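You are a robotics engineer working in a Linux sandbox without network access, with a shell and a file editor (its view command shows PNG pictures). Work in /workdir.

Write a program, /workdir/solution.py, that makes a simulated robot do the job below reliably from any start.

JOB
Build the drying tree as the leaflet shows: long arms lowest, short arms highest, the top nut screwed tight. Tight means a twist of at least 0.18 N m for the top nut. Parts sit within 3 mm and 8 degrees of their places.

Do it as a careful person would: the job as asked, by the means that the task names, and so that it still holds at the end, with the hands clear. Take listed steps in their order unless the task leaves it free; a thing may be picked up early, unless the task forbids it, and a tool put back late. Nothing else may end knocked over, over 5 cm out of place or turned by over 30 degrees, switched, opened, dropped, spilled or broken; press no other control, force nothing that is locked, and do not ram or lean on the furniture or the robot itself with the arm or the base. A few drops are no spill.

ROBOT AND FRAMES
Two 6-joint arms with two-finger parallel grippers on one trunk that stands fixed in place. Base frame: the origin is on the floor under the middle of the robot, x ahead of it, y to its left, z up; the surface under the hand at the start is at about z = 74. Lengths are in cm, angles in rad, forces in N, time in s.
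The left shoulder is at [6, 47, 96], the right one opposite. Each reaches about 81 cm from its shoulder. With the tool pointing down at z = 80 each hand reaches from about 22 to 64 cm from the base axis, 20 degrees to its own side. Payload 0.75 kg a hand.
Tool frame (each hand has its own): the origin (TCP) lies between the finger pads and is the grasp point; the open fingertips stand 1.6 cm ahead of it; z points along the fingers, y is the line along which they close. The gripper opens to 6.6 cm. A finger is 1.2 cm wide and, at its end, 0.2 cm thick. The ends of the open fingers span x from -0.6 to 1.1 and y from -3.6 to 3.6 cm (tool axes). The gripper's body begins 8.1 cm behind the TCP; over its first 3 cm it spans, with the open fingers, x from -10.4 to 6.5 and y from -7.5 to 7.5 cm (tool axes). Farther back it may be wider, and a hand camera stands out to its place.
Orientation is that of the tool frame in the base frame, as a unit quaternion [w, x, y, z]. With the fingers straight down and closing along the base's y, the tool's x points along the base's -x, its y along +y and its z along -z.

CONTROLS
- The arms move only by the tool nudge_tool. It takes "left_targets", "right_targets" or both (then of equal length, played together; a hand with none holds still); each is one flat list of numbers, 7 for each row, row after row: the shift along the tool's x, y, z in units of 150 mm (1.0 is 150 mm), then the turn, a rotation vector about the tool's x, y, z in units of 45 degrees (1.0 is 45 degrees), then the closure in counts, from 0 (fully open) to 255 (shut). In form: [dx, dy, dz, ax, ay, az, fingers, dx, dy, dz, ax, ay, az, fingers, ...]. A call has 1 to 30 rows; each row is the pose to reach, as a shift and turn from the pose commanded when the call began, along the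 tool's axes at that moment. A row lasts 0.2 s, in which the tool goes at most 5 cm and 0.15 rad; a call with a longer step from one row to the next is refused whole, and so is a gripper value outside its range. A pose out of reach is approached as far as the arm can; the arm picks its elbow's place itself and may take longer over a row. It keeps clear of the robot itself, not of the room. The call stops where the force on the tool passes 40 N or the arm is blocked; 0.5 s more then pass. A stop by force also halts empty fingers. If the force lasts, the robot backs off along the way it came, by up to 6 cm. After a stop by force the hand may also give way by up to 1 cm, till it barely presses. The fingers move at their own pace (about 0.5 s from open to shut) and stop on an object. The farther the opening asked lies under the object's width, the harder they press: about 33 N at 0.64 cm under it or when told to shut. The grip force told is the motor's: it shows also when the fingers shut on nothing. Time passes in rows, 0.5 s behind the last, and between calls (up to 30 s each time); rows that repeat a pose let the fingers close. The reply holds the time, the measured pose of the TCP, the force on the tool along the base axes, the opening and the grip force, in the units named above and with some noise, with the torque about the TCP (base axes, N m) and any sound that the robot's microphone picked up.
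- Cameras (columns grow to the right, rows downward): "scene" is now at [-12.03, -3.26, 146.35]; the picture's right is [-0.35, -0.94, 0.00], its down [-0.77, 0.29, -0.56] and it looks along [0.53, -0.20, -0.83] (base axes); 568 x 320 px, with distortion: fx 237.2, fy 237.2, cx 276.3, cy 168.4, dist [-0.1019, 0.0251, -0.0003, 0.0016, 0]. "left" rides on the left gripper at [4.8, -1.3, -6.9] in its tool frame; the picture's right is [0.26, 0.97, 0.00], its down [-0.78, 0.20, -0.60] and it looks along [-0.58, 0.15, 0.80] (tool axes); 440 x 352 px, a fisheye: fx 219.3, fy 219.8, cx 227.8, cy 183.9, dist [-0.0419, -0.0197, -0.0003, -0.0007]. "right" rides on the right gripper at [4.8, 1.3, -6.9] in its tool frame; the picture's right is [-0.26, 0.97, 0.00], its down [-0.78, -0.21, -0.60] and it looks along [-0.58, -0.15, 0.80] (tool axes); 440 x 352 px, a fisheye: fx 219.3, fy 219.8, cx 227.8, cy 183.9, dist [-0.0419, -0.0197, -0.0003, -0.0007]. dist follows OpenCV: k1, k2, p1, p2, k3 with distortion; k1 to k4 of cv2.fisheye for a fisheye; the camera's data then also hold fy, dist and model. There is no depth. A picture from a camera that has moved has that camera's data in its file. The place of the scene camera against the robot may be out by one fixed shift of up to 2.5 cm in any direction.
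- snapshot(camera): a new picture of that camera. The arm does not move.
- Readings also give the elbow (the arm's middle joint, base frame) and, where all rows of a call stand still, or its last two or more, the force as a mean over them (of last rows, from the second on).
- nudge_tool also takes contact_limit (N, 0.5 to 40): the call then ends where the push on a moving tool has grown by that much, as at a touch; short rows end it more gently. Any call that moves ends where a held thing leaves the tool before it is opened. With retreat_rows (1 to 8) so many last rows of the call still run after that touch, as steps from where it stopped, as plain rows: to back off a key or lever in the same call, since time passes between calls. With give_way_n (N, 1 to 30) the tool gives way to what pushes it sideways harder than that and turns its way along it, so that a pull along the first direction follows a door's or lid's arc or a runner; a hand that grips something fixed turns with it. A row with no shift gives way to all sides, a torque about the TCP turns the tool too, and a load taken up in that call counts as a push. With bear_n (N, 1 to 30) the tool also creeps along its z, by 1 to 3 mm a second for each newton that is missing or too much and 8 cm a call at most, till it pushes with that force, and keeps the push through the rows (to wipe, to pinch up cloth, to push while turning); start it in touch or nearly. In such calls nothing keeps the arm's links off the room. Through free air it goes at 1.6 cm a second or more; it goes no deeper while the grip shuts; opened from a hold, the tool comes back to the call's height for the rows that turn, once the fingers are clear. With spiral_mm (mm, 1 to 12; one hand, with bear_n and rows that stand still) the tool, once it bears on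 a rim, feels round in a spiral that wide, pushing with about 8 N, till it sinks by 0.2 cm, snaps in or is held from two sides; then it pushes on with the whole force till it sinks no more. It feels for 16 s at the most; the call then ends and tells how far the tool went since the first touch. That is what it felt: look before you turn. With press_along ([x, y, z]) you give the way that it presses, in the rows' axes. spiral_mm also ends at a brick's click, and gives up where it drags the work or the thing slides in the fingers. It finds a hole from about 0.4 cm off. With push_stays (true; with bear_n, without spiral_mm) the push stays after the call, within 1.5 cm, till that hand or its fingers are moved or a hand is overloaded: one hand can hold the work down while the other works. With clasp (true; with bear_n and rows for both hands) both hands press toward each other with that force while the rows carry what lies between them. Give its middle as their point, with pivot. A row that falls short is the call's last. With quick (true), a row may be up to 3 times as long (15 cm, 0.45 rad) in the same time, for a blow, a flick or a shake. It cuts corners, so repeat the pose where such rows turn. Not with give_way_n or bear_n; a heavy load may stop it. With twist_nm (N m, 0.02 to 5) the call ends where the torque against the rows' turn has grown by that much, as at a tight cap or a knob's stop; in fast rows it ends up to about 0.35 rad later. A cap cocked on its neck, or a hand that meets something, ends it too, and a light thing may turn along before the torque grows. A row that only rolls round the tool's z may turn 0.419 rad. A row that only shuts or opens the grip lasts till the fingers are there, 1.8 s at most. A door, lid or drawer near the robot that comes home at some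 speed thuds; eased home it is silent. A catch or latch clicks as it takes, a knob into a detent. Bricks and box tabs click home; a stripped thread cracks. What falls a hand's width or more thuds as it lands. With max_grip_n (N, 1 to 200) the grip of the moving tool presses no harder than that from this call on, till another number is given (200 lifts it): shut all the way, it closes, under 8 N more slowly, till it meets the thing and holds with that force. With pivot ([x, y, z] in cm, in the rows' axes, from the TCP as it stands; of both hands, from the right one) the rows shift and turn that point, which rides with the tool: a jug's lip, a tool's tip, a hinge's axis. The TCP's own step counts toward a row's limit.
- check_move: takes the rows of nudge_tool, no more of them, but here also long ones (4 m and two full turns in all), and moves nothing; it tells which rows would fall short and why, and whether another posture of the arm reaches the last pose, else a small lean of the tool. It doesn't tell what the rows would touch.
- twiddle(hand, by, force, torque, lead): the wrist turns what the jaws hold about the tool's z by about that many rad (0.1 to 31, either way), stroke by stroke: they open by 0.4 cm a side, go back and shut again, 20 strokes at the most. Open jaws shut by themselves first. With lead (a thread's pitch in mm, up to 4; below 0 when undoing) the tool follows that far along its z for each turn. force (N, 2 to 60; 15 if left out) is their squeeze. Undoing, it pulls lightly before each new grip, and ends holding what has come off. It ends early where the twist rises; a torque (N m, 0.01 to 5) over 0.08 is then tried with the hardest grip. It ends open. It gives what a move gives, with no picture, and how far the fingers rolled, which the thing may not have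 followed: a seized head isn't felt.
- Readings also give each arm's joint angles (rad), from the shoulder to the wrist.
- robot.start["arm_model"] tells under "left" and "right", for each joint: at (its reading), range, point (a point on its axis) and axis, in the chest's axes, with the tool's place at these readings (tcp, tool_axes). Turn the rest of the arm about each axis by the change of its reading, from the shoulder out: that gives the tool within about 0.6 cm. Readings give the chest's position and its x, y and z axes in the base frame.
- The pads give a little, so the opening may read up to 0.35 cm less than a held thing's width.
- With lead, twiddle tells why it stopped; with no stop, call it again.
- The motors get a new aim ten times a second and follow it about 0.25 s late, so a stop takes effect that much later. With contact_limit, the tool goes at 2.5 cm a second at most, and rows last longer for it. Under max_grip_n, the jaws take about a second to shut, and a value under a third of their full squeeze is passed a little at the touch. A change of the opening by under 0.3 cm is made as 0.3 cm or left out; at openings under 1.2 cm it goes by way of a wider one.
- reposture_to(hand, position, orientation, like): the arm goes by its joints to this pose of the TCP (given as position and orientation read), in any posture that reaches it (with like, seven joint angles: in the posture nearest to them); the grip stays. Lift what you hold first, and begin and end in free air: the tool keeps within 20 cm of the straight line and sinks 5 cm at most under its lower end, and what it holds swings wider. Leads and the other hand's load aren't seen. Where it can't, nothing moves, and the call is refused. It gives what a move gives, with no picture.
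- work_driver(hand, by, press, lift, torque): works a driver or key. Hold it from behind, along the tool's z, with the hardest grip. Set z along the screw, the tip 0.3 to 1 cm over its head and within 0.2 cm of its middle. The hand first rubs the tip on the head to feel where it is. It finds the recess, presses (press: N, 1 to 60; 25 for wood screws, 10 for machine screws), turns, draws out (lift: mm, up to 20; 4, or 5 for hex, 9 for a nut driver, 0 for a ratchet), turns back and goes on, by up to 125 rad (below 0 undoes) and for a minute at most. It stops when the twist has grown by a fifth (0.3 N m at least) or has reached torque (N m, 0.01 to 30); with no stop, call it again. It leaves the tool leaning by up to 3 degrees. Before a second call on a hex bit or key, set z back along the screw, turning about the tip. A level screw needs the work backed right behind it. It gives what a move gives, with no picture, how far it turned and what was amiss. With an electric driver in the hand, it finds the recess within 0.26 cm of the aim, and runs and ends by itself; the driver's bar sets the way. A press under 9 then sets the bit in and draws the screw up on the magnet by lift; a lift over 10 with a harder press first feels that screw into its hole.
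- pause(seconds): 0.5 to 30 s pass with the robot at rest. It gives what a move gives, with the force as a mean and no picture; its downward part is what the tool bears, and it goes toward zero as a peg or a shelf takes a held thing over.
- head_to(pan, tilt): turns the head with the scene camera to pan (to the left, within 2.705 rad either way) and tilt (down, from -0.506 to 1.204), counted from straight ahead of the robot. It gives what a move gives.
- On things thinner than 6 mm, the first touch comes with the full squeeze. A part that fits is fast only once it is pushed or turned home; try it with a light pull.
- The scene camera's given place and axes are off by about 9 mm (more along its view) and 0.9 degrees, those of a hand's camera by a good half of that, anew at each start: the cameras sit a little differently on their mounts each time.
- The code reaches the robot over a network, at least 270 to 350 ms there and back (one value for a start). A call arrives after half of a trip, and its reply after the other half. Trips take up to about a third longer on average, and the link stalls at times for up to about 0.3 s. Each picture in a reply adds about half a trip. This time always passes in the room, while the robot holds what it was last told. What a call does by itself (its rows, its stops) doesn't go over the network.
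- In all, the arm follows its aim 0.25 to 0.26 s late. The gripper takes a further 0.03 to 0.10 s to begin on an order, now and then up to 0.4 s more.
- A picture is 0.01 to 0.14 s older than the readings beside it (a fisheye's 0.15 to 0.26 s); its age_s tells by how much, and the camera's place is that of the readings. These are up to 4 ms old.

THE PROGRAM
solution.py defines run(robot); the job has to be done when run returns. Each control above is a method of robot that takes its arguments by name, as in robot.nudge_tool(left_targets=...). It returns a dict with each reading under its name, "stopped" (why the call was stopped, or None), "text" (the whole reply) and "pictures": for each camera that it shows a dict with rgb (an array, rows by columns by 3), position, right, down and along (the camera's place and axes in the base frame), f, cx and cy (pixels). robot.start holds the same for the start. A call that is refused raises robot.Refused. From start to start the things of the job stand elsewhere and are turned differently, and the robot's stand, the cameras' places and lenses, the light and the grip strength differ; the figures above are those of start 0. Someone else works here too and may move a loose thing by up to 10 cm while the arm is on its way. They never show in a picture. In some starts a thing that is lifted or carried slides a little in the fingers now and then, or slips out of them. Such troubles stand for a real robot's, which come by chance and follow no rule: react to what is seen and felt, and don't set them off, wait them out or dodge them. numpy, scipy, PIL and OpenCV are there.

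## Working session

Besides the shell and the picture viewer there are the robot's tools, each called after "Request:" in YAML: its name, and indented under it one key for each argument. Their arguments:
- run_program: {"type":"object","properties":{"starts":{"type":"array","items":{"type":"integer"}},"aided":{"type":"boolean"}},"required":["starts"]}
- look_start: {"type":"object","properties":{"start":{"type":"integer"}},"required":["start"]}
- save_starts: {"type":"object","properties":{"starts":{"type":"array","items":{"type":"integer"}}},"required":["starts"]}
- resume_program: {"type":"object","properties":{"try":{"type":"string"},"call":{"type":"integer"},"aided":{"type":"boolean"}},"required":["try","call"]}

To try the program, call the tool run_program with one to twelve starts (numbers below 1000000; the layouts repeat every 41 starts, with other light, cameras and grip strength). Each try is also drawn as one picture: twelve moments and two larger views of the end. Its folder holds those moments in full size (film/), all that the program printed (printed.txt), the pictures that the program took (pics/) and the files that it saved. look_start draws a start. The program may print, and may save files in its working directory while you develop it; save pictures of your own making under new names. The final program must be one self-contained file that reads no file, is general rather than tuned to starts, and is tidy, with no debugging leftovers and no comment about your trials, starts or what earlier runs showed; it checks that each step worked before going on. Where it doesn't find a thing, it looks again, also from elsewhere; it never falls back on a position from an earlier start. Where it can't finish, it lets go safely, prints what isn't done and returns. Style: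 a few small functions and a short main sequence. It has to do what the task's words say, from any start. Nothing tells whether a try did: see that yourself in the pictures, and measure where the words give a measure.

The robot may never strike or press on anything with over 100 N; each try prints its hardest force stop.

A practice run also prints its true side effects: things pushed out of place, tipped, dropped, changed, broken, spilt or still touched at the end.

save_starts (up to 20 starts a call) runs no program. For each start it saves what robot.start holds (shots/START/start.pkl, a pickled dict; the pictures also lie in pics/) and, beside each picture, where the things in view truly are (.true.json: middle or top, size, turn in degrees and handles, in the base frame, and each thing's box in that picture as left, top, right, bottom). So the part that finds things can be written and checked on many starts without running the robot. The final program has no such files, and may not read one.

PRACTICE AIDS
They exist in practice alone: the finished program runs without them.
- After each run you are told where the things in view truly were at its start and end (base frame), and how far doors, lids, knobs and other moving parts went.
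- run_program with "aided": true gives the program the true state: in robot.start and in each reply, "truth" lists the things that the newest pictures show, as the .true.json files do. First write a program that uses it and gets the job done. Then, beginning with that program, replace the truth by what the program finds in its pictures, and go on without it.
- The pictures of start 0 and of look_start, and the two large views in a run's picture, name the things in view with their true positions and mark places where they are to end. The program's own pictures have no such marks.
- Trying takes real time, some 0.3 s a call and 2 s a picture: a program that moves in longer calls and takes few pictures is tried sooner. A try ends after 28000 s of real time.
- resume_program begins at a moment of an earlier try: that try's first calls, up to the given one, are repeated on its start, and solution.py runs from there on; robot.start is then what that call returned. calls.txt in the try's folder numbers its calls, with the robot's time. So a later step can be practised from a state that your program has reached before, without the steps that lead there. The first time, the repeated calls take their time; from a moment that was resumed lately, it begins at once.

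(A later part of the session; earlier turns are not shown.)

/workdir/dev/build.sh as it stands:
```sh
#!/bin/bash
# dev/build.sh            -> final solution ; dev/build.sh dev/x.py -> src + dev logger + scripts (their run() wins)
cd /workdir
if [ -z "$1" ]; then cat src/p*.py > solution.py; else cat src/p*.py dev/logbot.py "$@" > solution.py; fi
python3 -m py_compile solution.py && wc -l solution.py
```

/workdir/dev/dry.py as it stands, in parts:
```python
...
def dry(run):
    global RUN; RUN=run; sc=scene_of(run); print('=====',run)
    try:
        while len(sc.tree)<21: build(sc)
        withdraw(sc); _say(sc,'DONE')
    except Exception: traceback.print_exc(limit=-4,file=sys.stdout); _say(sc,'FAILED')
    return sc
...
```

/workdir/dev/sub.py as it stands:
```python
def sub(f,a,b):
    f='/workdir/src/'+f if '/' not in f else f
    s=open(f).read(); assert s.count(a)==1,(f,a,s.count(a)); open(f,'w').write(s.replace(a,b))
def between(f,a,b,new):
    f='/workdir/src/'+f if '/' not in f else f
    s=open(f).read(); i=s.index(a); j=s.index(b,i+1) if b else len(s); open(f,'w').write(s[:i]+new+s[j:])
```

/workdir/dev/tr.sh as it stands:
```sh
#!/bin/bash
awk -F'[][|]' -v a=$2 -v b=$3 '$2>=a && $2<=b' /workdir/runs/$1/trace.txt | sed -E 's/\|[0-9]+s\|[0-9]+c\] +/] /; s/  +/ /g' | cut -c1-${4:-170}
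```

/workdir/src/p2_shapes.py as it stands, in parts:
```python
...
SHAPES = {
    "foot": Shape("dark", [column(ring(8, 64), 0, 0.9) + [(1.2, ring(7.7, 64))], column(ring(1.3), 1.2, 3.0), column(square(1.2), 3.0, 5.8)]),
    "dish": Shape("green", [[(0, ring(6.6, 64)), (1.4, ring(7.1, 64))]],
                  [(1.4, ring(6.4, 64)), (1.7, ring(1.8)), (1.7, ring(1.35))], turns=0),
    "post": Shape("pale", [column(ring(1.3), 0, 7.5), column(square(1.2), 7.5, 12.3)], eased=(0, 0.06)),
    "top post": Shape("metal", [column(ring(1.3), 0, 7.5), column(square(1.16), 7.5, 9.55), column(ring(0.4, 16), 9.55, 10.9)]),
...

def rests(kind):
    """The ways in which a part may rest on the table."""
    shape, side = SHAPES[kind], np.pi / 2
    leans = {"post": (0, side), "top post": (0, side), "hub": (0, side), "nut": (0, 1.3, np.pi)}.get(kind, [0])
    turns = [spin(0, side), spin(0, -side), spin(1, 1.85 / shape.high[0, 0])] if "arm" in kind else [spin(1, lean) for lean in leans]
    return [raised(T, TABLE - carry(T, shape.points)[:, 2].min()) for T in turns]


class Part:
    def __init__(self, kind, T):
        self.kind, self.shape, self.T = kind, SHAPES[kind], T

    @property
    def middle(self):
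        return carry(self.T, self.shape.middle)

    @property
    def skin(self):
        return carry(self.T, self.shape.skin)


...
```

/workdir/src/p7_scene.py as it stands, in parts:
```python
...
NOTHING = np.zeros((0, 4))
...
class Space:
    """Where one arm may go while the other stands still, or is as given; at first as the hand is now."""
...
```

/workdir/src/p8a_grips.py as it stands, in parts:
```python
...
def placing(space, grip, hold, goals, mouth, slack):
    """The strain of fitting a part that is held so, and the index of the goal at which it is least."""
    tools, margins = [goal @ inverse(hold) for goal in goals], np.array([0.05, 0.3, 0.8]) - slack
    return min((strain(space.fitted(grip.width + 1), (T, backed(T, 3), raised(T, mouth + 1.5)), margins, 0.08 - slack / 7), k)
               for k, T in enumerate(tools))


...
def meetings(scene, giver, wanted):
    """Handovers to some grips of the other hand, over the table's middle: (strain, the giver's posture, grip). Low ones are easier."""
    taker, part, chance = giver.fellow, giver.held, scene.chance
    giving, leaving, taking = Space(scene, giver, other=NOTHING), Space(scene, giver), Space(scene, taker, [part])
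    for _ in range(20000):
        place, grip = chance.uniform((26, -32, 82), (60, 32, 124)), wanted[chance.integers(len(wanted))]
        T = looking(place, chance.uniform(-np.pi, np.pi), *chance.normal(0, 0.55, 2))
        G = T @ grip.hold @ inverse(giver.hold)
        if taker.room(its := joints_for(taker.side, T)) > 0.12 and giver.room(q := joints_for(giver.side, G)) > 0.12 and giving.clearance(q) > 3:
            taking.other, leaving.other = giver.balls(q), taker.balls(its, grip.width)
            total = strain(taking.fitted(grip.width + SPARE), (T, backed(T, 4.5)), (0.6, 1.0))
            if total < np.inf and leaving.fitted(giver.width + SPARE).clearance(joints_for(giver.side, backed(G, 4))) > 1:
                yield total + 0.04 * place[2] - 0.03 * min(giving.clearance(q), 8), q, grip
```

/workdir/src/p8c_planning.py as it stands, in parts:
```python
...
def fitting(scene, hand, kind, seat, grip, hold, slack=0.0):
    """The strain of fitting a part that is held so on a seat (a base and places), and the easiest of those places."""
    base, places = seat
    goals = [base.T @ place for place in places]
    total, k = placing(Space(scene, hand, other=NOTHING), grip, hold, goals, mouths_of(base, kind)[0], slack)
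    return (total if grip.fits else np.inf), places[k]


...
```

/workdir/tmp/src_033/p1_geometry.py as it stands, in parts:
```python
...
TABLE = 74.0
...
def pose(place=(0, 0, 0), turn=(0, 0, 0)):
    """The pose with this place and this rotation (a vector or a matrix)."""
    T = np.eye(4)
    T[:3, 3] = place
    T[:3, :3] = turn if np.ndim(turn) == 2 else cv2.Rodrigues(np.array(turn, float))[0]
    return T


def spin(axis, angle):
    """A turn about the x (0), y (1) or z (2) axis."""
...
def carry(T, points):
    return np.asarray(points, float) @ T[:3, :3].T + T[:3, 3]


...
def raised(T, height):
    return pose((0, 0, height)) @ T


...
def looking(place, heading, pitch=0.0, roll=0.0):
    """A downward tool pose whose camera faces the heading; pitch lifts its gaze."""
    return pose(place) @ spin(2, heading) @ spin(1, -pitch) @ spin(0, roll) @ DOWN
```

```bash
cd /workdir && cat > tmp/e.py <<'E'
exec(open('/workdir/dev/sub.py').read())
sub('p8c_planning.py',"placing(Space(scene, hand, other=NOTHING), grip","placing(Space(scene, hand, [hand.fellow.held], NOTHING), grip")
sub('p8a_grips.py','''        place, grip = chance.uniform((26, -32, 82), (60, 32, 124)), wanted[chance.integers(len(wanted))]
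        T = looking(place, chance.uniform(-np.pi, np.pi), *chance.normal(0, 0.55, 2))
''','''        place, grip = chance.uniform((30, -32, 82), (58, 32, 124)), wanted[chance.integers(len(wanted))]
        T = looking(place, chance.uniform(-np.pi, np.pi), *chance.normal(0, 0.55, 2)) @ pose(-carry(grip.hold, part.shape.middle))
''')
between('p2_shapes.py','def rests(','class Part:','''def rests(kind):
    """The ways in which a part may rest on the table."""
    shape, side = SHAPES[kind], np.pi / 2
    if "arm" in kind:
        turns = [spin(0, side), spin(0, -side), spin(1, 1.85 / shape.high[0, 0]), spin(0, np.pi) @ spin(1, 0.9 / shape.high[0, 0])]
    else:
        turns = [spin(1, lean) for lean in {"foot": [0], "dish": [0], "nut": [0, 1.3, np.pi]}.get(kind, [0, side])]
    return [raised(T, TABLE - carry(T, shape.points)[:, 2].min()) for T in turns]


''')
E
python3 tmp/e.py; cat > dev/dall.sh <<'E'
#!/bin/bash
cd /workdir; export OMP_NUM_THREADS=1 OPENBLAS_NUM_THREADS=1
(for s in 0 2 4 6; do python3 dev/dry.py 031_start$s > tmp/d$s 2>&1; done) & (for s in 1 3 5 17; do python3 dev/dry.py 031_start$s > tmp/d$s 2>&1; done); wait; dev/dsum.sh tmp/d{0,1,2,3,4,5,6,17} | cut -c1-130
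E
chmod +x dev/dall.sh; dev/dall.sh
```

```text
d0: [961|2225s|80c] DONE takes 33 hand 11/11 put 0 trouble 0 clear 0 left 2 site [31.12 -7.87  1.39] from [46.25 -4.72  1.58]
d1: [880|2065s|66c] DONE takes 30 hand 8/8 put 0 trouble 0 clear 0 left 5 site [31.12 -7.87  1.39] from [41.05 -0.42  1.36]
d2: [1078|2421s|127c] DONE takes 38 hand 10/10 put 6 trouble 0 clear 0 left 0 site [ 37.83 -17.35   1.14] from [ 42.8  -10.05   1.
d3: [1009|2299s|100c] DONE takes 35 hand 8/8 put 4 trouble 0 clear 2 left 3 site [33.05 -9.18 -0.23] from [51.69  0.06  0.1 ]
d4: [959|2278s|110c] DONE takes 33 hand 7/7 put 3 trouble 0 clear 0 left 12 site [31.12  7.87  0.18] from [49.96 12.06  0.12]
d5: [842|1965s|80c] DONE takes 29 hand 7/7 put 1 trouble 0 clear 0 left 4 site [31.12 -7.87  1.39] from [38.44 -7.27  1.25]
d6: [784|1843s|56c] DONE takes 26 hand 5/5 put 0 trouble 0 clear 0 left 4 site [31.12 -7.87  1.39] from [33.22 -5.21  1.09]
d17: [1032|2377s|118c] DONE takes 36 hand 8/8 put 5 trouble 0 clear 0 left 12 site [31.12  7.87  0.18] from [50.8   7.   -0.03]
```

```bash
cd /workdir && grep -v 'lined\|dragged\|handover True' tmp/d0 | sed -n '10,60p' | sed 's/.*c\] //' | cut -c1-120
```

```text
4 hub
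  take hub@38,-56,75 right tilt 0 w5.9 fit at [0.  0.  1.2]
5 long arm
  take long arm@32,-19,75(up -0.0) right tilt 0 w1.2 - at [3.  0.2 0.6]
  take long arm@51,6,89(up 0.2) left tilt 19 w1.2 - at [14.8  0.3  0.6]
  take long arm@33,10,95(up 0.8) right tilt 14 w1.2 fit at [0.5 0.  0.8]
6 long arm
  take long arm@39,-30,77 right tilt 1 w1.2 fit at [0.5 0.  0.8]
7 long arm
  take long arm@37,17,77 left tilt 1 w1.2 - at [14.8  0.   0.8]
  take long arm@31,-20,95(up 0.3) right tilt 20 w1.2 - at [5.5 0.3 0.6]
  take long arm@42,-11,86(up 0.6) left tilt 37 w1.2 fit at [0.5 0.  0.9]
8 long arm
  take long arm@36,21,77 left tilt 23 w1.2 - at [14.8  0.   0.9]
  take long arm@35,14,83 right tilt 17 w1.2 fit at [0.5 0.  0.8]
9 post
  take post@60,-22,80 right tilt 11 w1.2 fit at [0.  0.  8.9]
10 hub
  take hub@63,-52,75 right tilt 11 w5.9 fit at [-0.  -0.   1.2]
11 medium arm
  take medium arm@33,7,75(up 0.0) left tilt 0 w1.2 - at [8.5 0.2 0.6]
  take medium arm@38,14,83(up 0.8) right tilt 32 w1.2 fit at [0.5 0.  0.8]
12 medium arm
  take medium arm@38,-37,77 right tilt 1 w1.2 fit at [0.5 0.  0.8]
13 medium arm
  take medium arm@38,-33,77 right tilt 1 w1.2 fit at [0.5 0.  0.8]
14 medium arm
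  take medium arm@46,30,75(up 0.0) left tilt 0 w1.2 - at [11.8  0.2  0.6]
  take medium arm@31,5,102(up 0.8) right tilt 20 w1.2 fit at [0.5 0.  0.8]
15 top post
  take top post@65,-26,79 right tilt 23 w1.2 fit at [-0.  -0.   8.7]
16 hub
  take hub@68,-38,75 right tilt 23 w5.9 fit at [ 0.  -0.   1.1]
17 short arm
  take short arm@38,-44,77 right tilt 1 w1.2 fit at [0.5 0.  0.8]
18 short arm
  take short arm@32,34,77 left tilt 12 w1.2 - at [8.8 0.  0.8]
  take short arm@45,-5,101(up 0.8) right tilt 18 w1.2 fit at [0.5 0.  0.8]
19 short arm
  take short arm@32,31,77 left tilt 35 w1.2 - at [8.8 0.  0.9]
  take short arm@31,18,88 right tilt 32 w1.2 fit at [0.5 0.  0.9]
20 short arm
  take short arm@52,-47,75(up -0.0) right tilt 0 w1.2 - at [8.8 0.3 0.6]
  take short arm@40,19,116(up -1.0) left tilt 25 w1.2 - at [ 5.5 -0.   0.4]
  take short arm@49,2,117(up 0.4) right tilt 46 w1.2 fit at [0.5 0.  0.8]
21 nut
  take nut@53,-20,76 right tilt 0 w3.3 fit at [-0.4  0.   2.3]
DONE
```

```bash
cd /workdir && dev/build.sh dev/trace.py dev/job.py && free -m && df -h /workdir | tail -1
```

```text
2168 solution.py
               total        used        free      shared  buff/cache   available
Mem:            3984         339        3576          13         288        3645
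Swap:              0           0           0
/dev/vda        252G  2.2G   80G   3% /
```

Request:
run_program:
  starts: [11,12,13,14,15,16,17,18]
  aided: true

```text
start 11: the program ran to its end; ended at 3891 s after 1833 calls; force stops 0; side effects: none; picture: runs/034_start11/film.png
truly, at the start (base frame, cm): drying tree foot middle [53.4, -4.5, 76.9], turned 152.0 degrees; drip dish middle [54.9, 25.3, 74.8], turned -104.0 degrees; post middle [63.5, -24.6, 80.1], turned -122.0 degrees; hub middle [47.7, -53.4, 75.0], turned -160.0 degrees; long arm middle [34.5, 15.3, 76.5], turned -13.0 degrees; long arm middle [34.1, -28.2, 76.5], turned 6.0 degrees; long arm middle [35.3, 18.8, 76.5], turned -13.0 degrees; long arm middle [34.5, -31.7, 76.5], turned 6.0 degrees; post middle [65.3, -29.4, 80.1], turned -87.0 degrees; hub middle [52.4, -24.8, 75.0], turned -114.0 degrees; medium arm middle [34.7, 22.6, 76.5], turned -13.0 degrees; medium arm middle [32.9, -7.4, 74.6], turned 93.0 degrees; medium arm middle [38.4, 42.3, 74.6], turned -17.0 degrees; medium arm middle [33.7, -39.1, 76.5], turned 6.0 degrees; threaded top post middle [61.2, -34.7, 79.5], turned -68.0 degrees; hub middle [51.8, -35.4, 75.0], turned -25.0 degrees
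truly, at the end (base frame, cm): drying tree foot middle [30.6, -8.1, 76.9], turned 173.0 degrees; drip dish middle [30.6, -8.1, 76.0], turned -78.0 degrees; post middle [30.6, -8.2, 92.6], turned -143.0 degrees; hub middle [30.6, -8.2, 85.5], turned -53.0 degrees; long arm middle [24.1, 0.5, 86.3], turned 127.0 degrees; long arm middle [37.0, -16.8, 86.3], turned -53.0 degrees; long arm middle [21.9, -14.6, 86.3], turned -143.0 degrees; long arm middle [39.3, -1.7, 86.3], turned 37.0 degrees; post middle [30.6, -8.2, 83.1], turned 172.0 degrees; hub middle [30.5, -8.2, 104.5], turned 35.0 degrees; medium arm middle [31.6, 1.1, 95.8], turned 83.0 degrees; medium arm middle [29.5, -17.4, 95.8], turned -97.0 degrees; medium arm middle [21.3, -7.1, 95.8], turned 173.0 degrees; medium arm middle [39.8, -9.2, 95.8], turned -7.0 degrees; threaded top post middle [30.5, -8.1, 101.5], turned 82.0 degrees; hub middle [30.6, -8.2, 95.0], turned -97.0 degrees
21 parts {'troubles': 4, 'pecks': 81}
[1833] end; real 4828 s, cpu 251 s, 327 MB

start 12: the program ran to its end; ended at 3410 s after 1618 calls; force stops 0; side effects: none; picture: runs/034_start12/film.png
truly, at the start (base frame, cm): drying tree foot middle [41.4, 7.3, 76.9], turned -94.0 degrees; drip dish middle [55.4, 30.1, 74.8], turned 180.0 degrees; post middle [67.8, -11.4, 80.1], turned -88.0 degrees; hub middle [55.6, 2.6, 75.0], turned -31.0 degrees; long arm middle [34.6, 16.2, 74.6], turned -155.0 degrees; long arm middle [35.9, -17.1, 76.5], turned 1.0 degrees; long arm middle [36.5, 30.6, 76.5], turned 0.0 degrees; long arm middle [36.0, -20.7, 76.5], turned 1.0 degrees; post middle [51.7, -24.0, 80.1], turned -103.0 degrees; hub middle [59.7, -28.4, 75.0], turned -99.0 degrees; medium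 arm middle [31.0, 22.8, 74.6], turned 0.0 degrees; medium arm middle [55.0, -11.5, 74.6], turned 113.0 degrees; medium arm middle [35.0, 37.8, 76.5], turned 0.0 degrees; medium arm middle [28.9, -39.2, 74.6], turned -41.0 degrees; threaded top post middle [70.9, -16.6, 79.5], turned -86.0 degrees; hub middle [33.8, -8.1, 75.0], turned 135.0 degrees
truly, at the end (base frame, cm): drying tree foot middle [30.7, 8.4, 76.9], turned -84.0 degrees; drip dish middle [30.8, 8.4, 76.0], turned -2.0 degrees; post middle [30.7, 8.4, 92.6], turned -128.0 degrees; hub middle [30.7, 8.4, 95.0], turned -85.0 degrees; long arm middle [22.4, 15.3, 86.3], turned 140.0 degrees; long arm middle [23.8, 0.1, 86.3], turned -130.0 degrees; long arm middle [37.6, 16.8, 86.3], turned 50.0 degrees; long arm middle [39.0, 1.5, 86.3], turned -40.0 degrees; post middle [30.7, 8.4, 83.1], turned 5.0 degrees; hub middle [30.7, 8.4, 104.5], turned -128.0 degrees; medium arm middle [31.5, -0.9, 95.8], turned -85.0 degrees; medium arm middle [40.0, 9.3, 95.8], turned 5.0 degrees; medium arm middle [21.4, 7.5, 95.8], turned -175.0 degrees; medium arm middle [29.8, 17.7, 95.8], turned 95.0 degrees; threaded top post middle [30.7, 8.4, 101.5], turned -81.0 degrees; hub middle [30.7, 8.4, 85.5], turned 140.0 degrees
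21 parts {'pecks': 28, 'troubles': 6}
[1618] end; real 4094 s, cpu 246 s, 323 MB

start 13: the program ran to its end; ended at 4651 s after 2160 calls; force stops 0; side effects: none; picture: runs/034_start13/film.png
truly, at the start (base frame, cm): drying tree foot middle [47.4, -5.5, 76.9], turned 97.0 degrees; drip dish middle [57.0, 16.9, 74.8], turned -61.0 degrees; post middle [47.7, -21.4, 80.1], turned -81.0 degrees; hub middle [46.2, -28.5, 75.0], turned 3.0 degrees; long arm middle [35.0, 20.2, 76.5], turned -11.0 degrees; long arm middle [33.5, -16.8, 76.5], turned -1.0 degrees; long arm middle [35.6, 23.7, 76.5], turned -11.0 degrees; long arm middle [33.4, -20.4, 76.5], turned -1.0 degrees; post middle [65.1, -19.7, 80.1], turned -120.0 degrees; hub middle [72.8, -30.2, 75.0], turned -27.0 degrees; medium arm middle [31.6, -0.9, 74.6], turned -77.0 degrees; medium arm middle [31.8, -24.0, 76.5], turned -1.0 degrees; medium arm middle [35.5, 31.1, 76.5], turned -11.0 degrees; medium arm middle [31.8, -27.6, 76.5], turned -1.0 degrees; threaded top post middle [59.8, -34.7, 79.5], turned -111.0 degrees; hub middle [35.2, -45.6, 75.0], turned 151.0 degrees
truly, at the end (base frame, cm): drying tree foot middle [31.1, 7.7, 76.9], turned 101.0 degrees; drip dish middle [31.2, 7.7, 76.0], turned 159.0 degrees; post middle [31.2, 7.7, 83.1], turned -169.0 degrees; hub middle [31.2, 7.7, 95.0], turned -80.0 degrees; long arm middle [22.2, 13.7, 86.3], turned 146.0 degrees; long arm middle [25.1, -1.3, 86.3], turned -124.0 degrees; long arm middle [40.1, 1.6, 86.2], turned -34.0 degrees; long arm middle [37.2, 16.7, 86.3], turned 56.0 degrees; post middle [31.2, 7.7, 92.6], turned -124.0 degrees; hub middle [31.2, 7.7, 104.5], turned 55.0 degrees; medium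 arm middle [29.6, 16.9, 95.8], turned 100.0 degrees; medium arm middle [32.8, -1.4, 95.8], turned -80.0 degrees; medium arm middle [40.3, 9.3, 95.8], turned 10.0 degrees; medium arm middle [22.0, 6.1, 95.8], turned -170.0 degrees; threaded top post middle [31.2, 7.7, 101.4], turned 11.0 degrees; hub middle [31.2, 7.7, 85.5], turned 146.0 degrees
too many troubles, the last: the short arm cannot be taken so that it can be fitted
19 parts {'pecks': 42, 'troubles': 6}
[2159] end; real 4897 s, cpu 495 s, 331 MB

start 14: the program ran to its end; ended at 3373 s after 1630 calls; force stops 6, the hardest at 50 N; side effects: none; picture: runs/034_start14/film.png
truly, at the start (base frame, cm): drying tree foot middle [42.1, 5.7, 76.9], turned -84.0 degrees; drip dish middle [52.8, 27.9, 74.8], turned 17.0 degrees; post middle [45.8, -14.0, 80.1], turned -108.0 degrees; hub middle [58.9, 8.3, 75.0], turned -133.0 degrees; long arm middle [30.4, 31.4, 76.5], turned 5.0 degrees; long arm middle [32.4, -11.1, 76.5], turned 1.0 degrees; long arm middle [30.1, 35.0, 76.5], turned 5.0 degrees; long arm middle [26.1, 2.0, 74.6], turned 100.0 degrees; post middle [54.1, -9.9, 80.1], turned -71.0 degrees; hub middle [48.7, -24.9, 75.0], turned 133.0 degrees; medium arm middle [28.3, 38.5, 76.5], turned 5.0 degrees; medium arm middle [31.1, -18.4, 76.5], turned 1.0 degrees; medium arm middle [35.1, 63.9, 74.6], turned -36.0 degrees; medium arm middle [31.2, -22.0, 76.5], turned 1.0 degrees; threaded top post middle [62.1, -17.7, 79.5], turned -92.0 degrees; hub middle [59.4, -2.1, 75.0], turned 73.0 degrees
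truly, at the end (base frame, cm): drying tree foot middle [31.0, 7.8, 76.9], turned -84.0 degrees; drip dish middle [30.9, 7.7, 76.0], turned 143.0 degrees; post middle [31.0, 7.8, 83.1], turned -174.0 degrees; hub middle [31.0, 7.8, 95.0], turned -174.0 degrees; long arm middle [39.1, 0.7, 86.3], turned -41.0 degrees; long arm middle [23.9, -0.4, 86.3], turned -131.0 degrees; long arm middle [38.0, 16.0, 86.3], turned 49.0 degrees; long arm middle [22.8, 14.8, 86.3], turned 139.0 degrees; post middle [31.0, 7.8, 92.6], turned -39.0 degrees; hub middle [31.0, 7.8, 85.5], turned 49.0 degrees; medium arm middle [21.7, 6.7, 95.8], turned -174.0 degrees; medium arm middle [40.2, 8.9, 95.8], turned 6.0 degrees; medium arm middle [29.9, 17.1, 95.8], turned 96.0 degrees; medium arm middle [32.0, -1.4, 95.8], turned -84.0 degrees; threaded top post middle [48.6, -26.5, 78.6], turned -94.0 degrees; hub middle [48.8, -24.3, 80.5], turned 27.0 degrees
too many troubles, the last: no nut has been found
20 parts {'pecks': 29, 'troubles': 6}
[1630] end; real 4189 s, cpu 307 s, 320 MB

start 15: the program ran to its end; ended at 2664 s after 1318 calls; force stops 0; side effects: none; picture: runs/034_start15/film.png
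truly, at the start (base frame, cm): drying tree foot middle [36.3, -5.4, 76.9], turned 168.0 degrees; drip dish middle [56.8, 11.7, 74.8], turned -21.0 degrees; post middle [61.3, -14.8, 80.1], turned -87.0 degrees; hub middle [62.9, -5.2, 75.0], turned -123.0 degrees; long arm middle [33.2, 20.1, 76.5], turned -15.0 degrees; long arm middle [41.3, -21.1, 76.5], turned 5.0 degrees; long arm middle [34.1, 23.6, 76.5], turned -15.0 degrees; long arm middle [41.6, -24.7, 76.5], turned 5.0 degrees; post middle [60.5, -35.1, 80.1], turned -82.0 degrees; hub middle [64.3, -53.3, 75.0], turned -73.0 degrees; medium arm middle [33.6, 27.4, 76.5], turned -15.0 degrees; medium arm middle [40.5, -28.4, 76.5], turned 5.0 degrees; medium arm middle [34.6, 30.9, 76.5], turned -15.0 degrees; medium arm middle [40.8, -32.0, 76.5], turned 5.0 degrees; threaded top post middle [64.1, -26.6, 79.5], turned -116.0 degrees; hub middle [51.9, -52.0, 75.0], turned -176.0 degrees
truly, at the end (base frame, cm): drying tree foot middle [31.2, -7.4, 76.9], turned 170.0 degrees; drip dish middle [31.1, -7.4, 76.0], turned -93.0 degrees; post middle [31.2, -7.4, 92.6], turned -143.0 degrees; hub middle [31.2, -7.5, 85.5], turned 35.0 degrees; long arm middle [37.5, -16.3, 86.3], turned -55.0 degrees; long arm middle [40.0, -1.2, 86.3], turned 35.0 degrees; long arm middle [22.4, -13.7, 86.3], turned -145.0 degrees; long arm middle [25.0, 1.4, 86.3], turned 125.0 degrees; hub middle [31.2, -7.4, 104.5], turned 39.0 degrees; medium arm middle [29.7, -16.6, 95.8], turned -99.0 degrees; medium arm middle [32.7, 1.7, 95.8], turned 81.0 degrees; medium arm middle [22.0, -6.0, 95.8], turned 171.0 degrees; medium arm middle [40.4, -8.9, 95.8], turned -9.0 degrees; threaded top post middle [31.2, -7.4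, 101.5], turned -7.0 degrees; hub middle [31.2, -7.4, 95.0], turned 81.0 degrees; short arm middle [37.3, -2.5, 105.4], turned 39.0 degrees
21 parts {'pecks': 35}
[1318] end; real 3706 s, cpu 172 s, 314 MB

start 16: the program ran to its end; ended at 3569 s after 1663 calls; force stops 0; side effects: none; picture: runs/034_start16/film.png
truly, at the start (base frame, cm): drying tree foot middle [41.4, -6.3, 76.9], turned -89.0 degrees; drip dish middle [50.4, 27.5, 74.8], turned 25.0 degrees; post middle [58.0, -19.8, 80.1], turned -98.0 degrees; hub middle [56.7, -11.0, 75.0], turned 112.0 degrees; long arm middle [31.5, 12.0, 76.5], turned 0.0 degrees; long arm middle [28.1, -8.1, 74.6], turned 78.0 degrees; long arm middle [31.5, 15.6, 76.5], turned 0.0 degrees; long arm middle [30.9, -36.2, 76.5], turned 19.0 degrees; post middle [42.4, -27.7, 80.1], turned -62.0 degrees; hub middle [50.4, -19.7, 75.0], turned 92.0 degrees; medium arm middle [30.0, 19.2, 76.5], turned 0.0 degrees; medium arm middle [30.7, -40.1, 76.5], turned 19.0 degrees; medium arm middle [30.0, 22.8, 76.5], turned 0.0 degrees; medium arm middle [31.8, -43.5, 76.5], turned 19.0 degrees; threaded top post middle [50.4, -47.8, 79.5], turned -105.0 degrees; hub middle [52.9, -60.1, 75.0], turned -147.0 degrees
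truly, at the end (base frame, cm): drying tree foot middle [30.9, -7.8, 76.9], turned -92.0 degrees; drip dish middle [30.9, -7.8, 76.0], turned 50.0 degrees; post middle [30.8, -7.8, 92.6], turned 43.0 degrees; hub middle [30.8, -7.8, 104.5], turned 43.0 degrees; long arm middle [23.3, -0.1, 86.3], turned 134.0 degrees; long arm middle [23.1, -15.4, 86.3], turned -136.0 degrees; long arm middle [38.6, -0.3, 86.3], turned 44.0 degrees; long arm middle [38.5, -15.5, 86.3], turned -46.0 degrees; hub middle [30.8, -7.8, 95.0], turned 88.0 degrees; medium arm middle [30.5, -17.1, 95.8], turned -92.0 degrees; medium arm middle [21.5, -7.5, 95.8], turned 178.0 degrees; medium arm middle [40.1, -8.1, 95.8], turned -2.0 degrees; medium arm middle [31.1, 1.5, 95.8], turned 88.0 degrees; threaded top post middle [30.8, -7.8, 101.4], turned -92.0 degrees; hub middle [30.9, -7.8, 85.5], turned -46.0 degrees; short arm middle [25.5, -2.1, 105.4], turned 133.0 degrees
too many troubles, the last: no short arm has been found
19 parts {'pecks': 39, 'troubles': 6}
[1663] end; real 4108 s, cpu 423 s, 420 MB

start 17: the program ran to its end; ended at 3800 s after 1817 calls; force stops 5, the hardest at 49 N; side effects: none; picture: runs/034_start17/film.png
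truly, at the start (base frame, cm): drying tree foot middle [50.3, 6.7, 76.9], turned -90.0 degrees; drip dish middle [55.8, 30.4, 74.8], turned -84.0 degrees; post middle [52.9, -14.3, 80.1], turned -112.0 degrees; hub middle [63.8, -39.1, 75.0], turned -174.0 degrees; long arm middle [33.7, 29.8, 76.5], turned 0.0 degrees; long arm middle [38.8, -17.6, 76.5], turned -3.0 degrees; long arm middle [33.6, 33.4, 76.5], turned 0.0 degrees; long arm middle [29.0, -10.9, 74.6], turned 15.0 degrees; post middle [59.4, -16.5, 80.1], turned -81.0 degrees; hub middle [70.2, -27.2, 75.0], turned -147.0 degrees; medium arm middle [32.1, 36.9, 76.5], turned 0.0 degrees; medium arm middle [32.7, -0.8, 74.6], turned 69.0 degrees; medium arm middle [32.1, 40.5, 76.5], turned 0.0 degrees; medium arm middle [46.5, -18.4, 74.6], turned -92.0 degrees; threaded top post middle [66.2, -14.3, 79.5], turned -117.0 degrees; hub middle [48.1, -34.8, 75.0], turned -67.0 degrees
truly, at the end (base frame, cm): drying tree foot middle [30.4, 7.8, 76.9], turned -83.0 degrees; drip dish middle [30.4, 7.8, 76.0], turned 133.0 degrees; post middle [30.4, 7.8, 83.1], turned -82.0 degrees; hub middle [30.4, 7.8, 95.0], turned -80.0 degrees; long arm middle [21.5, 13.9, 86.3], turned 145.0 degrees; long arm middle [39.3, 1.6, 86.2], turned -35.0 degrees; long arm middle [36.6, 16.6, 86.3], turned 55.0 degrees; long arm middle [24.2, -1.1, 86.3], turned -125.0 degrees; post middle [30.4, 7.8, 92.6], turned -36.0 degrees; hub middle [39.8, -11.2, 80.3], turned -161.0 degrees; medium arm middle [21.2, 6.2, 95.8], turned -170.0 degrees; medium arm middle [32.0, -1.4, 95.8], turned -80.0 degrees; medium arm middle [39.5, 9.3, 95.8], turned 10.0 degrees; medium arm middle [28.8, 17.0, 95.8], turned 100.0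 degrees; threaded top post middle [39.1, -13.5, 78.4], turned -101.0 degrees; hub middle [30.4, 7.8, 85.5], turned -125.0 degrees
too many troubles, the last: no nut has been found
20 parts {'pecks': 42, 'troubles': 6}
[1817] end; real 4527 s, cpu 358 s, 374 MB

start 18: the program ran to its end; ended at 3682 s after 1676 calls; force stops 0; side effects: none; picture: runs/034_start18/film.png
truly, at the start (base frame, cm): drying tree foot middle [46.4, -7.1, 76.9], turned -94.0 degrees; drip dish middle [59.8, 19.9, 74.8], turned -179.0 degrees; post middle [62.8, -22.3, 80.1], turned -87.0 degrees; hub middle [53.1, -24.5, 75.0], turned -72.0 degrees; long arm middle [41.1, 7.7, 74.6], turned 5.0 degrees; long arm middle [37.8, -28.0, 76.5], turned -1.0 degrees; long arm middle [42.0, 17.9, 76.5], turned -21.0 degrees; long arm middle [37.7, -31.6, 76.5], turned -1.0 degrees; post middle [54.5, -33.5, 80.1], turned -88.0 degrees; hub middle [48.2, -43.5, 75.0], turned -92.0 degrees; medium arm middle [41.9, 21.8, 76.5], turned -21.0 degrees; medium arm middle [36.1, -35.2, 76.5], turned -1.0 degrees; medium arm middle [43.1, 25.2, 76.5], turned -21.0 degrees; medium arm middle [39.4, -57.7, 74.6], turned 34.0 degrees; threaded top post middle [69.4, -27.8, 79.5], turned -67.0 degrees; hub middle [68.8, -37.6, 75.0], turned 139.0 degrees
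truly, at the end (base frame, cm): drying tree foot middle [46.5, -15.8, 76.9], turned -39.0 degrees; drip dish middle [46.6, -15.9, 76.0], turned 145.0 degrees; post middle [46.5, -15.8, 92.6], turned -81.0 degrees; hub middle [46.5, -15.8, 85.5], turned 8.0 degrees; long arm middle [35.7, -17.3, 86.3], turned -172.0 degrees; long arm middle [45.0, -5.1, 86.3], turned 98.0 degrees; long arm middle [47.9, -26.5, 86.3], turned -82.0 degrees; long arm middle [57.2, -14.4, 86.3], turned 8.0 degrees; post middle [46.5, -15.8, 83.1], turned -38.0 degrees; hub middle [46.5, -15.8, 95.0], turned 55.0 degrees; medium arm middle [41.2, -23.5, 95.8], turned -125.0 degrees; medium arm middle [38.8, -10.5, 95.8], turned 145.0 degrees; medium arm middle [51.8, -8.2, 95.8], turned 55.0 degrees; medium arm middle [54.1, -21.1, 95.8], turned -35.0 degrees; threaded top post middle [46.5, -15.8, 101.4], turned 143.0 degrees; hub middle [46.5, -15.8, 104.5], turned -81.0 degrees
too many troubles, the last: the nut is not where it was seen
20 parts {'pecks': 31, 'troubles': 6}
[1676] end; real 4247 s, cpu 272 s, 322 MB
```

```bash
cd /workdir; ls runs/034_start14 runs/034_start14/pics | head -14; for s in 11 12 13 14 15 16 17 18; do echo "== $s"; grep -h 'TROUBLE\|GIVING\|missing {.\+}' runs/034_start$s/trace.txt | sed -E 's/\|[0-9]+s\|[0-9]+c\] +/] /; s/build add_part//' | cut -c1-170; done
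```

```text
runs/034_start14:
calls.txt
film
film.png
log.pkl
pics
printed.txt
solution.py
start.pkl
states.pkl
trace.txt

runs/034_start14/pics:
000_left.json
== 11
[144] TROUBLE Lost: the foot is not where it was seen  <build place_foot drag examine find_near>
[667] TROUBLE Dropped: the long arm has slipped from the right hand  < fetch hand_over let_go jaws play>
[826] TROUBLE Trouble: the long arm cannot be taken so that it can be fitted  < fetch>
[1348] TROUBLE Lost: the top post was missed by the jaws  < fetch lift take_from_table take>
== 12
[614] TROUBLE Lost: the post was missed by the jaws  < fetch lift take_from_table take>
[1008] TROUBLE Lost: the top post was missed by the jaws  < fetch lift take_from_table take>
[1037] TROUBLE Lost: the top post was missed by the jaws  < fetch lift take_from_table take>
[1063] TROUBLE Lost: the top post was missed by the jaws  < fetch lift take_from_table take>
[1091] TROUBLE Lost: the top post was missed by the jaws  < fetch lift take_from_table take>
[1118] TROUBLE Lost: the top post was missed by the jaws  < fetch lift take_from_table take>
== 13
[1192] TROUBLE Trouble: a move of the left hand was refused: row 4 steps farther than a row can; nothing moved  < put_on push_home let_go glide shift play>
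[1344] TROUBLE Trouble: the short arm cannot be taken so that it can be fitted  < fetch>
[1510] TROUBLE Trouble: the short arm cannot be taken so that it can be fitted  < fetch>
[1675] TROUBLE Trouble: the short arm cannot be taken so that it can be fitted  < fetch>
[1838] TROUBLE Trouble: the short arm cannot be taken so that it can be fitted  < fetch>
[1998] TROUBLE Trouble: the short arm cannot be taken so that it can be fitted  < fetch>
[2159] GIVING UP at the short arm cannot be taken so that it can be fitted
== 14
[808] TROUBLE Lost: the medium arm is not where it was seen  < fetch lift take_from_table take examine find_near>
[1312] TROUBLE Lost: the nut is not where it was seen  < put_on screw_down find_near>
[1357] TROUBLE Trouble: the right hand was stopped: stopped in row 7 (right hand): the force on the tool passed its limit at 40 N (the readings are from after the stop); 
[1437] looked again, missing {'nut': 1}
[1437] TROUBLE Trouble: no nut has been found  < fetch>
[1496] looked again, missing {'nut': 1}
[1496] TROUBLE Trouble: no nut has been found  < fetch>
[1559] looked again, missing {'nut': 1}
[1559] TROUBLE Trouble: no nut has been found  < fetch>
[1630] looked again, missing {'nut': 1}
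[1630] GIVING UP at no nut has been found
== 15
== 16
[153] surveyed, missing {'short arm': 1}
[955] TROUBLE Lost: the hub was missed by the jaws  < fetch lift take_from_table take>
[1047] looked again, missing {'short arm': 1}
[1341] TROUBLE Trouble: no short arm has been found  < fetch>
[1408] looked again, missing {'short arm': 1}
[1408] TROUBLE Trouble: no short arm has been found  < fetch>
[1471] looked again, missing {'short arm': 1}
[1471] TROUBLE Trouble: no short arm has been found  < fetch>
[1536] looked again, missing {'short arm': 1}
[1536] TROUBLE Trouble: no short arm has been found  < fetch>
[1602] looked again, missing {'short arm': 1}
[1602] TROUBLE Trouble: no short arm has been found  < fetch>
[1663] looked again, missing {'short arm': 1}
[1663] GIVING UP at no short arm has been found
== 17
[1428] TROUBLE Lost: the nut is not where it was seen  < put_on screw_down find_near>
[1492] TROUBLE Lost: the nut is not where it was seen  < fetch lift take_from_table take examine find_near>
[1574] looked again, missing {'nut': 1}
[1574] TROUBLE Trouble: no nut has been found  < fetch>
[1635] looked again, missing {'nut': 1}
[1635] TROUBLE Trouble: no nut has been found  < fetch>
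[1697] looked again, missing {'nut': 1}
[1697] TROUBLE Trouble: no nut has been found  < fetch>
[1757] looked again, missing {'nut': 1}
[1757] TROUBLE Trouble: no nut has been found  < fetch>
[1817] looked again, missing {'nut': 1}
[1817] GIVING UP at no nut has been found
== 18
[652] TROUBLE Lost: the short arm is not where it was seen  < clear_away lift take_from_table take examine find_near>
[1445] TROUBLE Lost: the nut is not where it was seen  < put_on screw_down find_near>
[1483] TROUBLE Lost: the nut is not where it was seen  < fetch lift take_from_table take examine find_near>
[1501] TROUBLE Trouble: the right hand was stopped: stopped in row 21 (right hand): the arm was blocked (hand on something outside); the commanded pose is now the measure
[1566] TROUBLE Lost: the nut is not where it was seen  < fetch lift take_from_table take examine find_near>
[1617] TROUBLE Lost: the nut is not where it was seen  < fetch lift take_from_table take find_near>
[1676] GIVING UP at the nut is not where it was seen
```

```bash
cd /workdir && for s in 14 17 18; do echo "== $s"; n=$(grep -m1 '21 nut' runs/034_start$s/trace.txt | sed -E 's/\[([0-9]+).*/\1/'); dev/tr.sh 034_start$s $n $((n+190)) 150 | head -34; done
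```

```text
== 14
[1217] height left -0.13 share 0.70 views 1
[1217] 21 nut
[1217] take nut@53,19,76 left tilt 0 w3.3 fit at [-0.3 -0.3 2.3]
[1225] near nut [-0.14 0.03 0.04] [-0. -0.1 0.7] share 0.64/1
[1227] near nut [-0.01 -0.03 0.08] [-0.4 0.2 0.9] share 0.70/2
[1230] taken pad off [0.08 0.08 0.12] turn [0. 0.1 0. ] w 3.26
[1236] hold share 0.67/1 pad [ 0.01 0. -0.01] turn [ 0. -0.1 0. ] w 3.26
[1240] hold share 0.66/3 pad [ 0. -0.01 0. ] turn [ 0.1 0.3 -0. ] w 3.26
[1241] lined up left tilt 1 room 0.27
[1241] base moved [ 0.07 0.03 -0.1 ] [-0.3 -0.2 0.3] tilt [-0.5 0.4] share 0.74/3
[1246] thread True pecks 2 -10,62,12 -20,11,-51 >-37,18,-56
[1252] near nut [ 0.51 -0.21 -0.18] [ 0.6 1.8 -0.9] share 0.83/1
[1259] near nut [-0.02 0.04 -0.02] [ 0.7 0.2 -0. ] share 0.82/1
[1266] near nut [-0.02 0.04 -0.06] [-0.3 -0.2 -0.2] share 0.81/1
[1274] near nut [ 0. -0.01 -0.07] [-0.1 0. -0.1] share 0.84/1
[1281] near nut [ 0.02 -0.01 -0.12] [ 0.2 -0.1 0.1] share 0.81/1
[1287] near nut [-0.02 0.02 -0.09] [0.4 0.1 0.1] share 0.73/1
[1293] near nut [ 0.02 0.01 -0.08] [-0.1 -0. 0. ] share 0.77/1
[1299] near nut [-0.01 -0.03 -0.1 ] [-0.2 -0.1 0. ] share 0.79/1
[1305] near nut [ 0. 0.02 -0.07] [ 0.3 -0.4 -0.1] share 0.81/1
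[1312] TROUBLE Lost: the nut is not where it was seen <build add_part put_on screw_down find_near>
[1341] tree moved [-0.32 -0.21 -0.43] [0.3 0.8 1.2] share 0.59/5
[1341] looked again, missing {}
[1341] 21 nut
[1341] take nut@31,8,108 right tilt 33 w3.3 - at [0. 0. 2.5]
[1345] near nut [-0.05 0.05 -0.27] [ 0. -0. 1.1] share 0.87/1
[1347] near nut [-0. -0.07 -0.04] [0. 0.1 0.4] share 0.85/2
[1350] taken pad off [ 0.05 -0.12 -0.14] turn [-0. 0. -0.] w 3.17
[1352] hold share 0.45/1 pad [ 0.02 -0.02 -0.11] turn [ 0. 0.7 -0. ] w 3.17
[1357] TROUBLE Trouble: the right hand was stopped: stopped in row 7 (right hand): the force on the tool passed its limit at 40 N (the readings are fr
[1358] hold share 0.25/1 pad [-0.01 -0. -0. ] turn [-0. -0. 0.] w 3.19
[1360] hold share 0.38/1 pad [-0. 0. -0.] turn [0. 0. 0.] w 3.19
[1372] put nut@49,-13,76
== 17
[1335] height left -0.10 share 0.83 views 3
[1335] 21 nut
[1335] take nut@51,27,76 left tilt 0 w3.3 fit at [ 0.4 -0.2 2.3]
[1343] near nut [ 0.1 -0.03 0.06] [-0.1 -0.1 0.2] share 0.84/1
[1345] near nut [-0.01 0.01 0.07] [-0.1 -0. 1.3] share 0.77/2
[1348] taken pad off [-0.04 0.02 0.01] turn [-0. 0.1 0. ] w 3.25
[1355] hold share 0.79/1 pad [ 0.06 -0.01 -0.01] turn [ 0. 1.1 -0. ] w 3.25
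[1359] hold share 0.75/3 pad [0.02 0. 0.02] turn [ 0. -0.2 -0. ] w 3.25
[1360] lined up left tilt 1 room 0.23
[1360] base moved [-0.24 0.39 -0.09] [ 0.7 0.7 -0.2] tilt [ 0.5 -0.3] share 0.73/3
[1366] thread True pecks 2 -8,80,16 -24,11,-55 >-33,22,-56
[1372] near nut [ 0.31 0.06 -0.06] [ 0.9 -0. 0. ] share 0.83/1
[1381] near nut [-0.01 -0.14 -0.08] [ 0.3 0.1 -0.1] share 0.86/1
[1388] near nut [ 0.03 -0.01 -0.05] [0.4 0.4 0. ] share 0.89/1
[1397] near nut [-0.01 -0.09 -0.1 ] [0.3 0.1 0. ] share 0.83/1
[1404] near nut [ 0.03 0.01 -0.12] [ 0.1 0.1 -0. ] share 0.84/1
[1412] near nut [ 0.01 -0. -0.05] [0.1 0. 0.1] share 0.92/1
[1421] near nut [-0.02 0.01 -0.07] [-0.1 0.3 0.1] share 0.84/1
[1428] TROUBLE Lost: the nut is not where it was seen <build add_part put_on screw_down find_near>
[1457] tree moved [ 0.27 -0.27 -0.44] [ 0.6 -0.4 0.5] share 0.62/5
[1457] looked again, missing {}
[1457] 21 nut
[1457] take nut@31,8,108 right tilt 33 w3.3 - at [-0. -0. 2.5]
[1461] near nut [-0.43 0.27 0.04] [-0.1 -0.4 0.6] share 0.85/1
[1463] near nut [0.07 0.02 0.03] [ 0. -0.6 0.3] share 0.88/2
[1467] taken pad off [-0.08 -0.08 -0.1 ] turn [-0. 0.1 0. ] w 3.2
[1469] hold share 0.75/1 pad [-0.01 -0.02 -0.12] turn [ 0. 0.8 -0. ] w 3.2
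[1474] hold share 0.26/1 pad [-0.01 0.01 -0. ] turn [-0. -0. 0.] w 3.16
[1486] put nut@47,-8,76
[1486] take nut@47,-8,76 right tilt 23 w3.3 - at [ 0. -0. 2.6]
[1492] TROUBLE Lost: the nut is not where it was seen <build add_part fetch lift take_from_table take examine find_near>
[1516] tree moved [0.01 0.3 0.2 ] [-0.9 0.3 2.4] share 0.65/5
== 18
[1359] height left -0.09 share 0.80 views 1
[1359] 21 nut
[1359] take nut@51,-19,76 right tilt 0 w3.3 fit at [-0.3 0.3 2.3]
[1367] near nut [-0.09 -0.04 0.06] [-0.1 0.1 -0.1] share 0.66/1
[1369] near nut [-0.01 0.01 0.01] [0.2 0.2 1.3] share 0.64/2
[1372] taken pad off [ 0.04 -0.04 0.08] turn [ 0. 0.3 -0. ] w 3.23
[1378] hold share 0.77/1 pad [ 0.03 -0.01 -0.05] turn [-0. 0.8 -0. ] w 3.23
[1382] hold share 0.77/3 pad [0. 0.01 0.01] turn [ 0. -0.1 -0. ] w 3.23
[1383] lined up right tilt 3 room 0.26
[1383] base moved [ 0.25 0.07 -0.17] [-0.8 0.2 -0.4] tilt [ 0.4 -1.2] share 0.63/3
[1388] thread True pecks 2 12,46,16 9,-5,-51 >19,-19,-53
[1394] near nut [ 0.06 0.11 -0.08] [-2.6 -1.4 0.1] share 0.83/1
[1401] near nut [ 0. 0.02 -0.08] [-0.1 -0.1 0. ] share 0.82/1
[1408] near nut [-0.02 -0.02 -0.1 ] [-0.1 0.1 0.2] share 0.82/1
[1415] near nut [-0.01 0.01 -0.09] [-0.1 -0.1 -0. ] share 0.81/1
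[1422] near nut [-0. 0.01 -0.1 ] [-0.3 -0.3 0. ] share 0.78/1
[1429] near nut [-0.02 -0. -0.08] [0.2 0.3 0.1] share 0.80/1
[1436] near nut [-1.02 -0.78 0.07] [2.2 2. 1.2] share 0.65/1
[1445] TROUBLE Lost: the nut is not where it was seen <build add_part put_on screw_down find_near>
[1479] tree moved [0. 0. 0.] [0. 0. 0.] share 0.08/5
[1479] looked again, missing {}
[1479] 21 nut
[1479] take nut@32,-9,108 left tilt 45 w3.3 - at [ 0. -0. 2.6]
[1483] TROUBLE Lost: the nut is not where it was seen <build add_part fetch lift take_from_table take examine find_near>
[1501] TROUBLE Trouble: the right hand was stopped: stopped in row 21 (right hand): the arm was blocked (hand on something outside); the commanded pos
```

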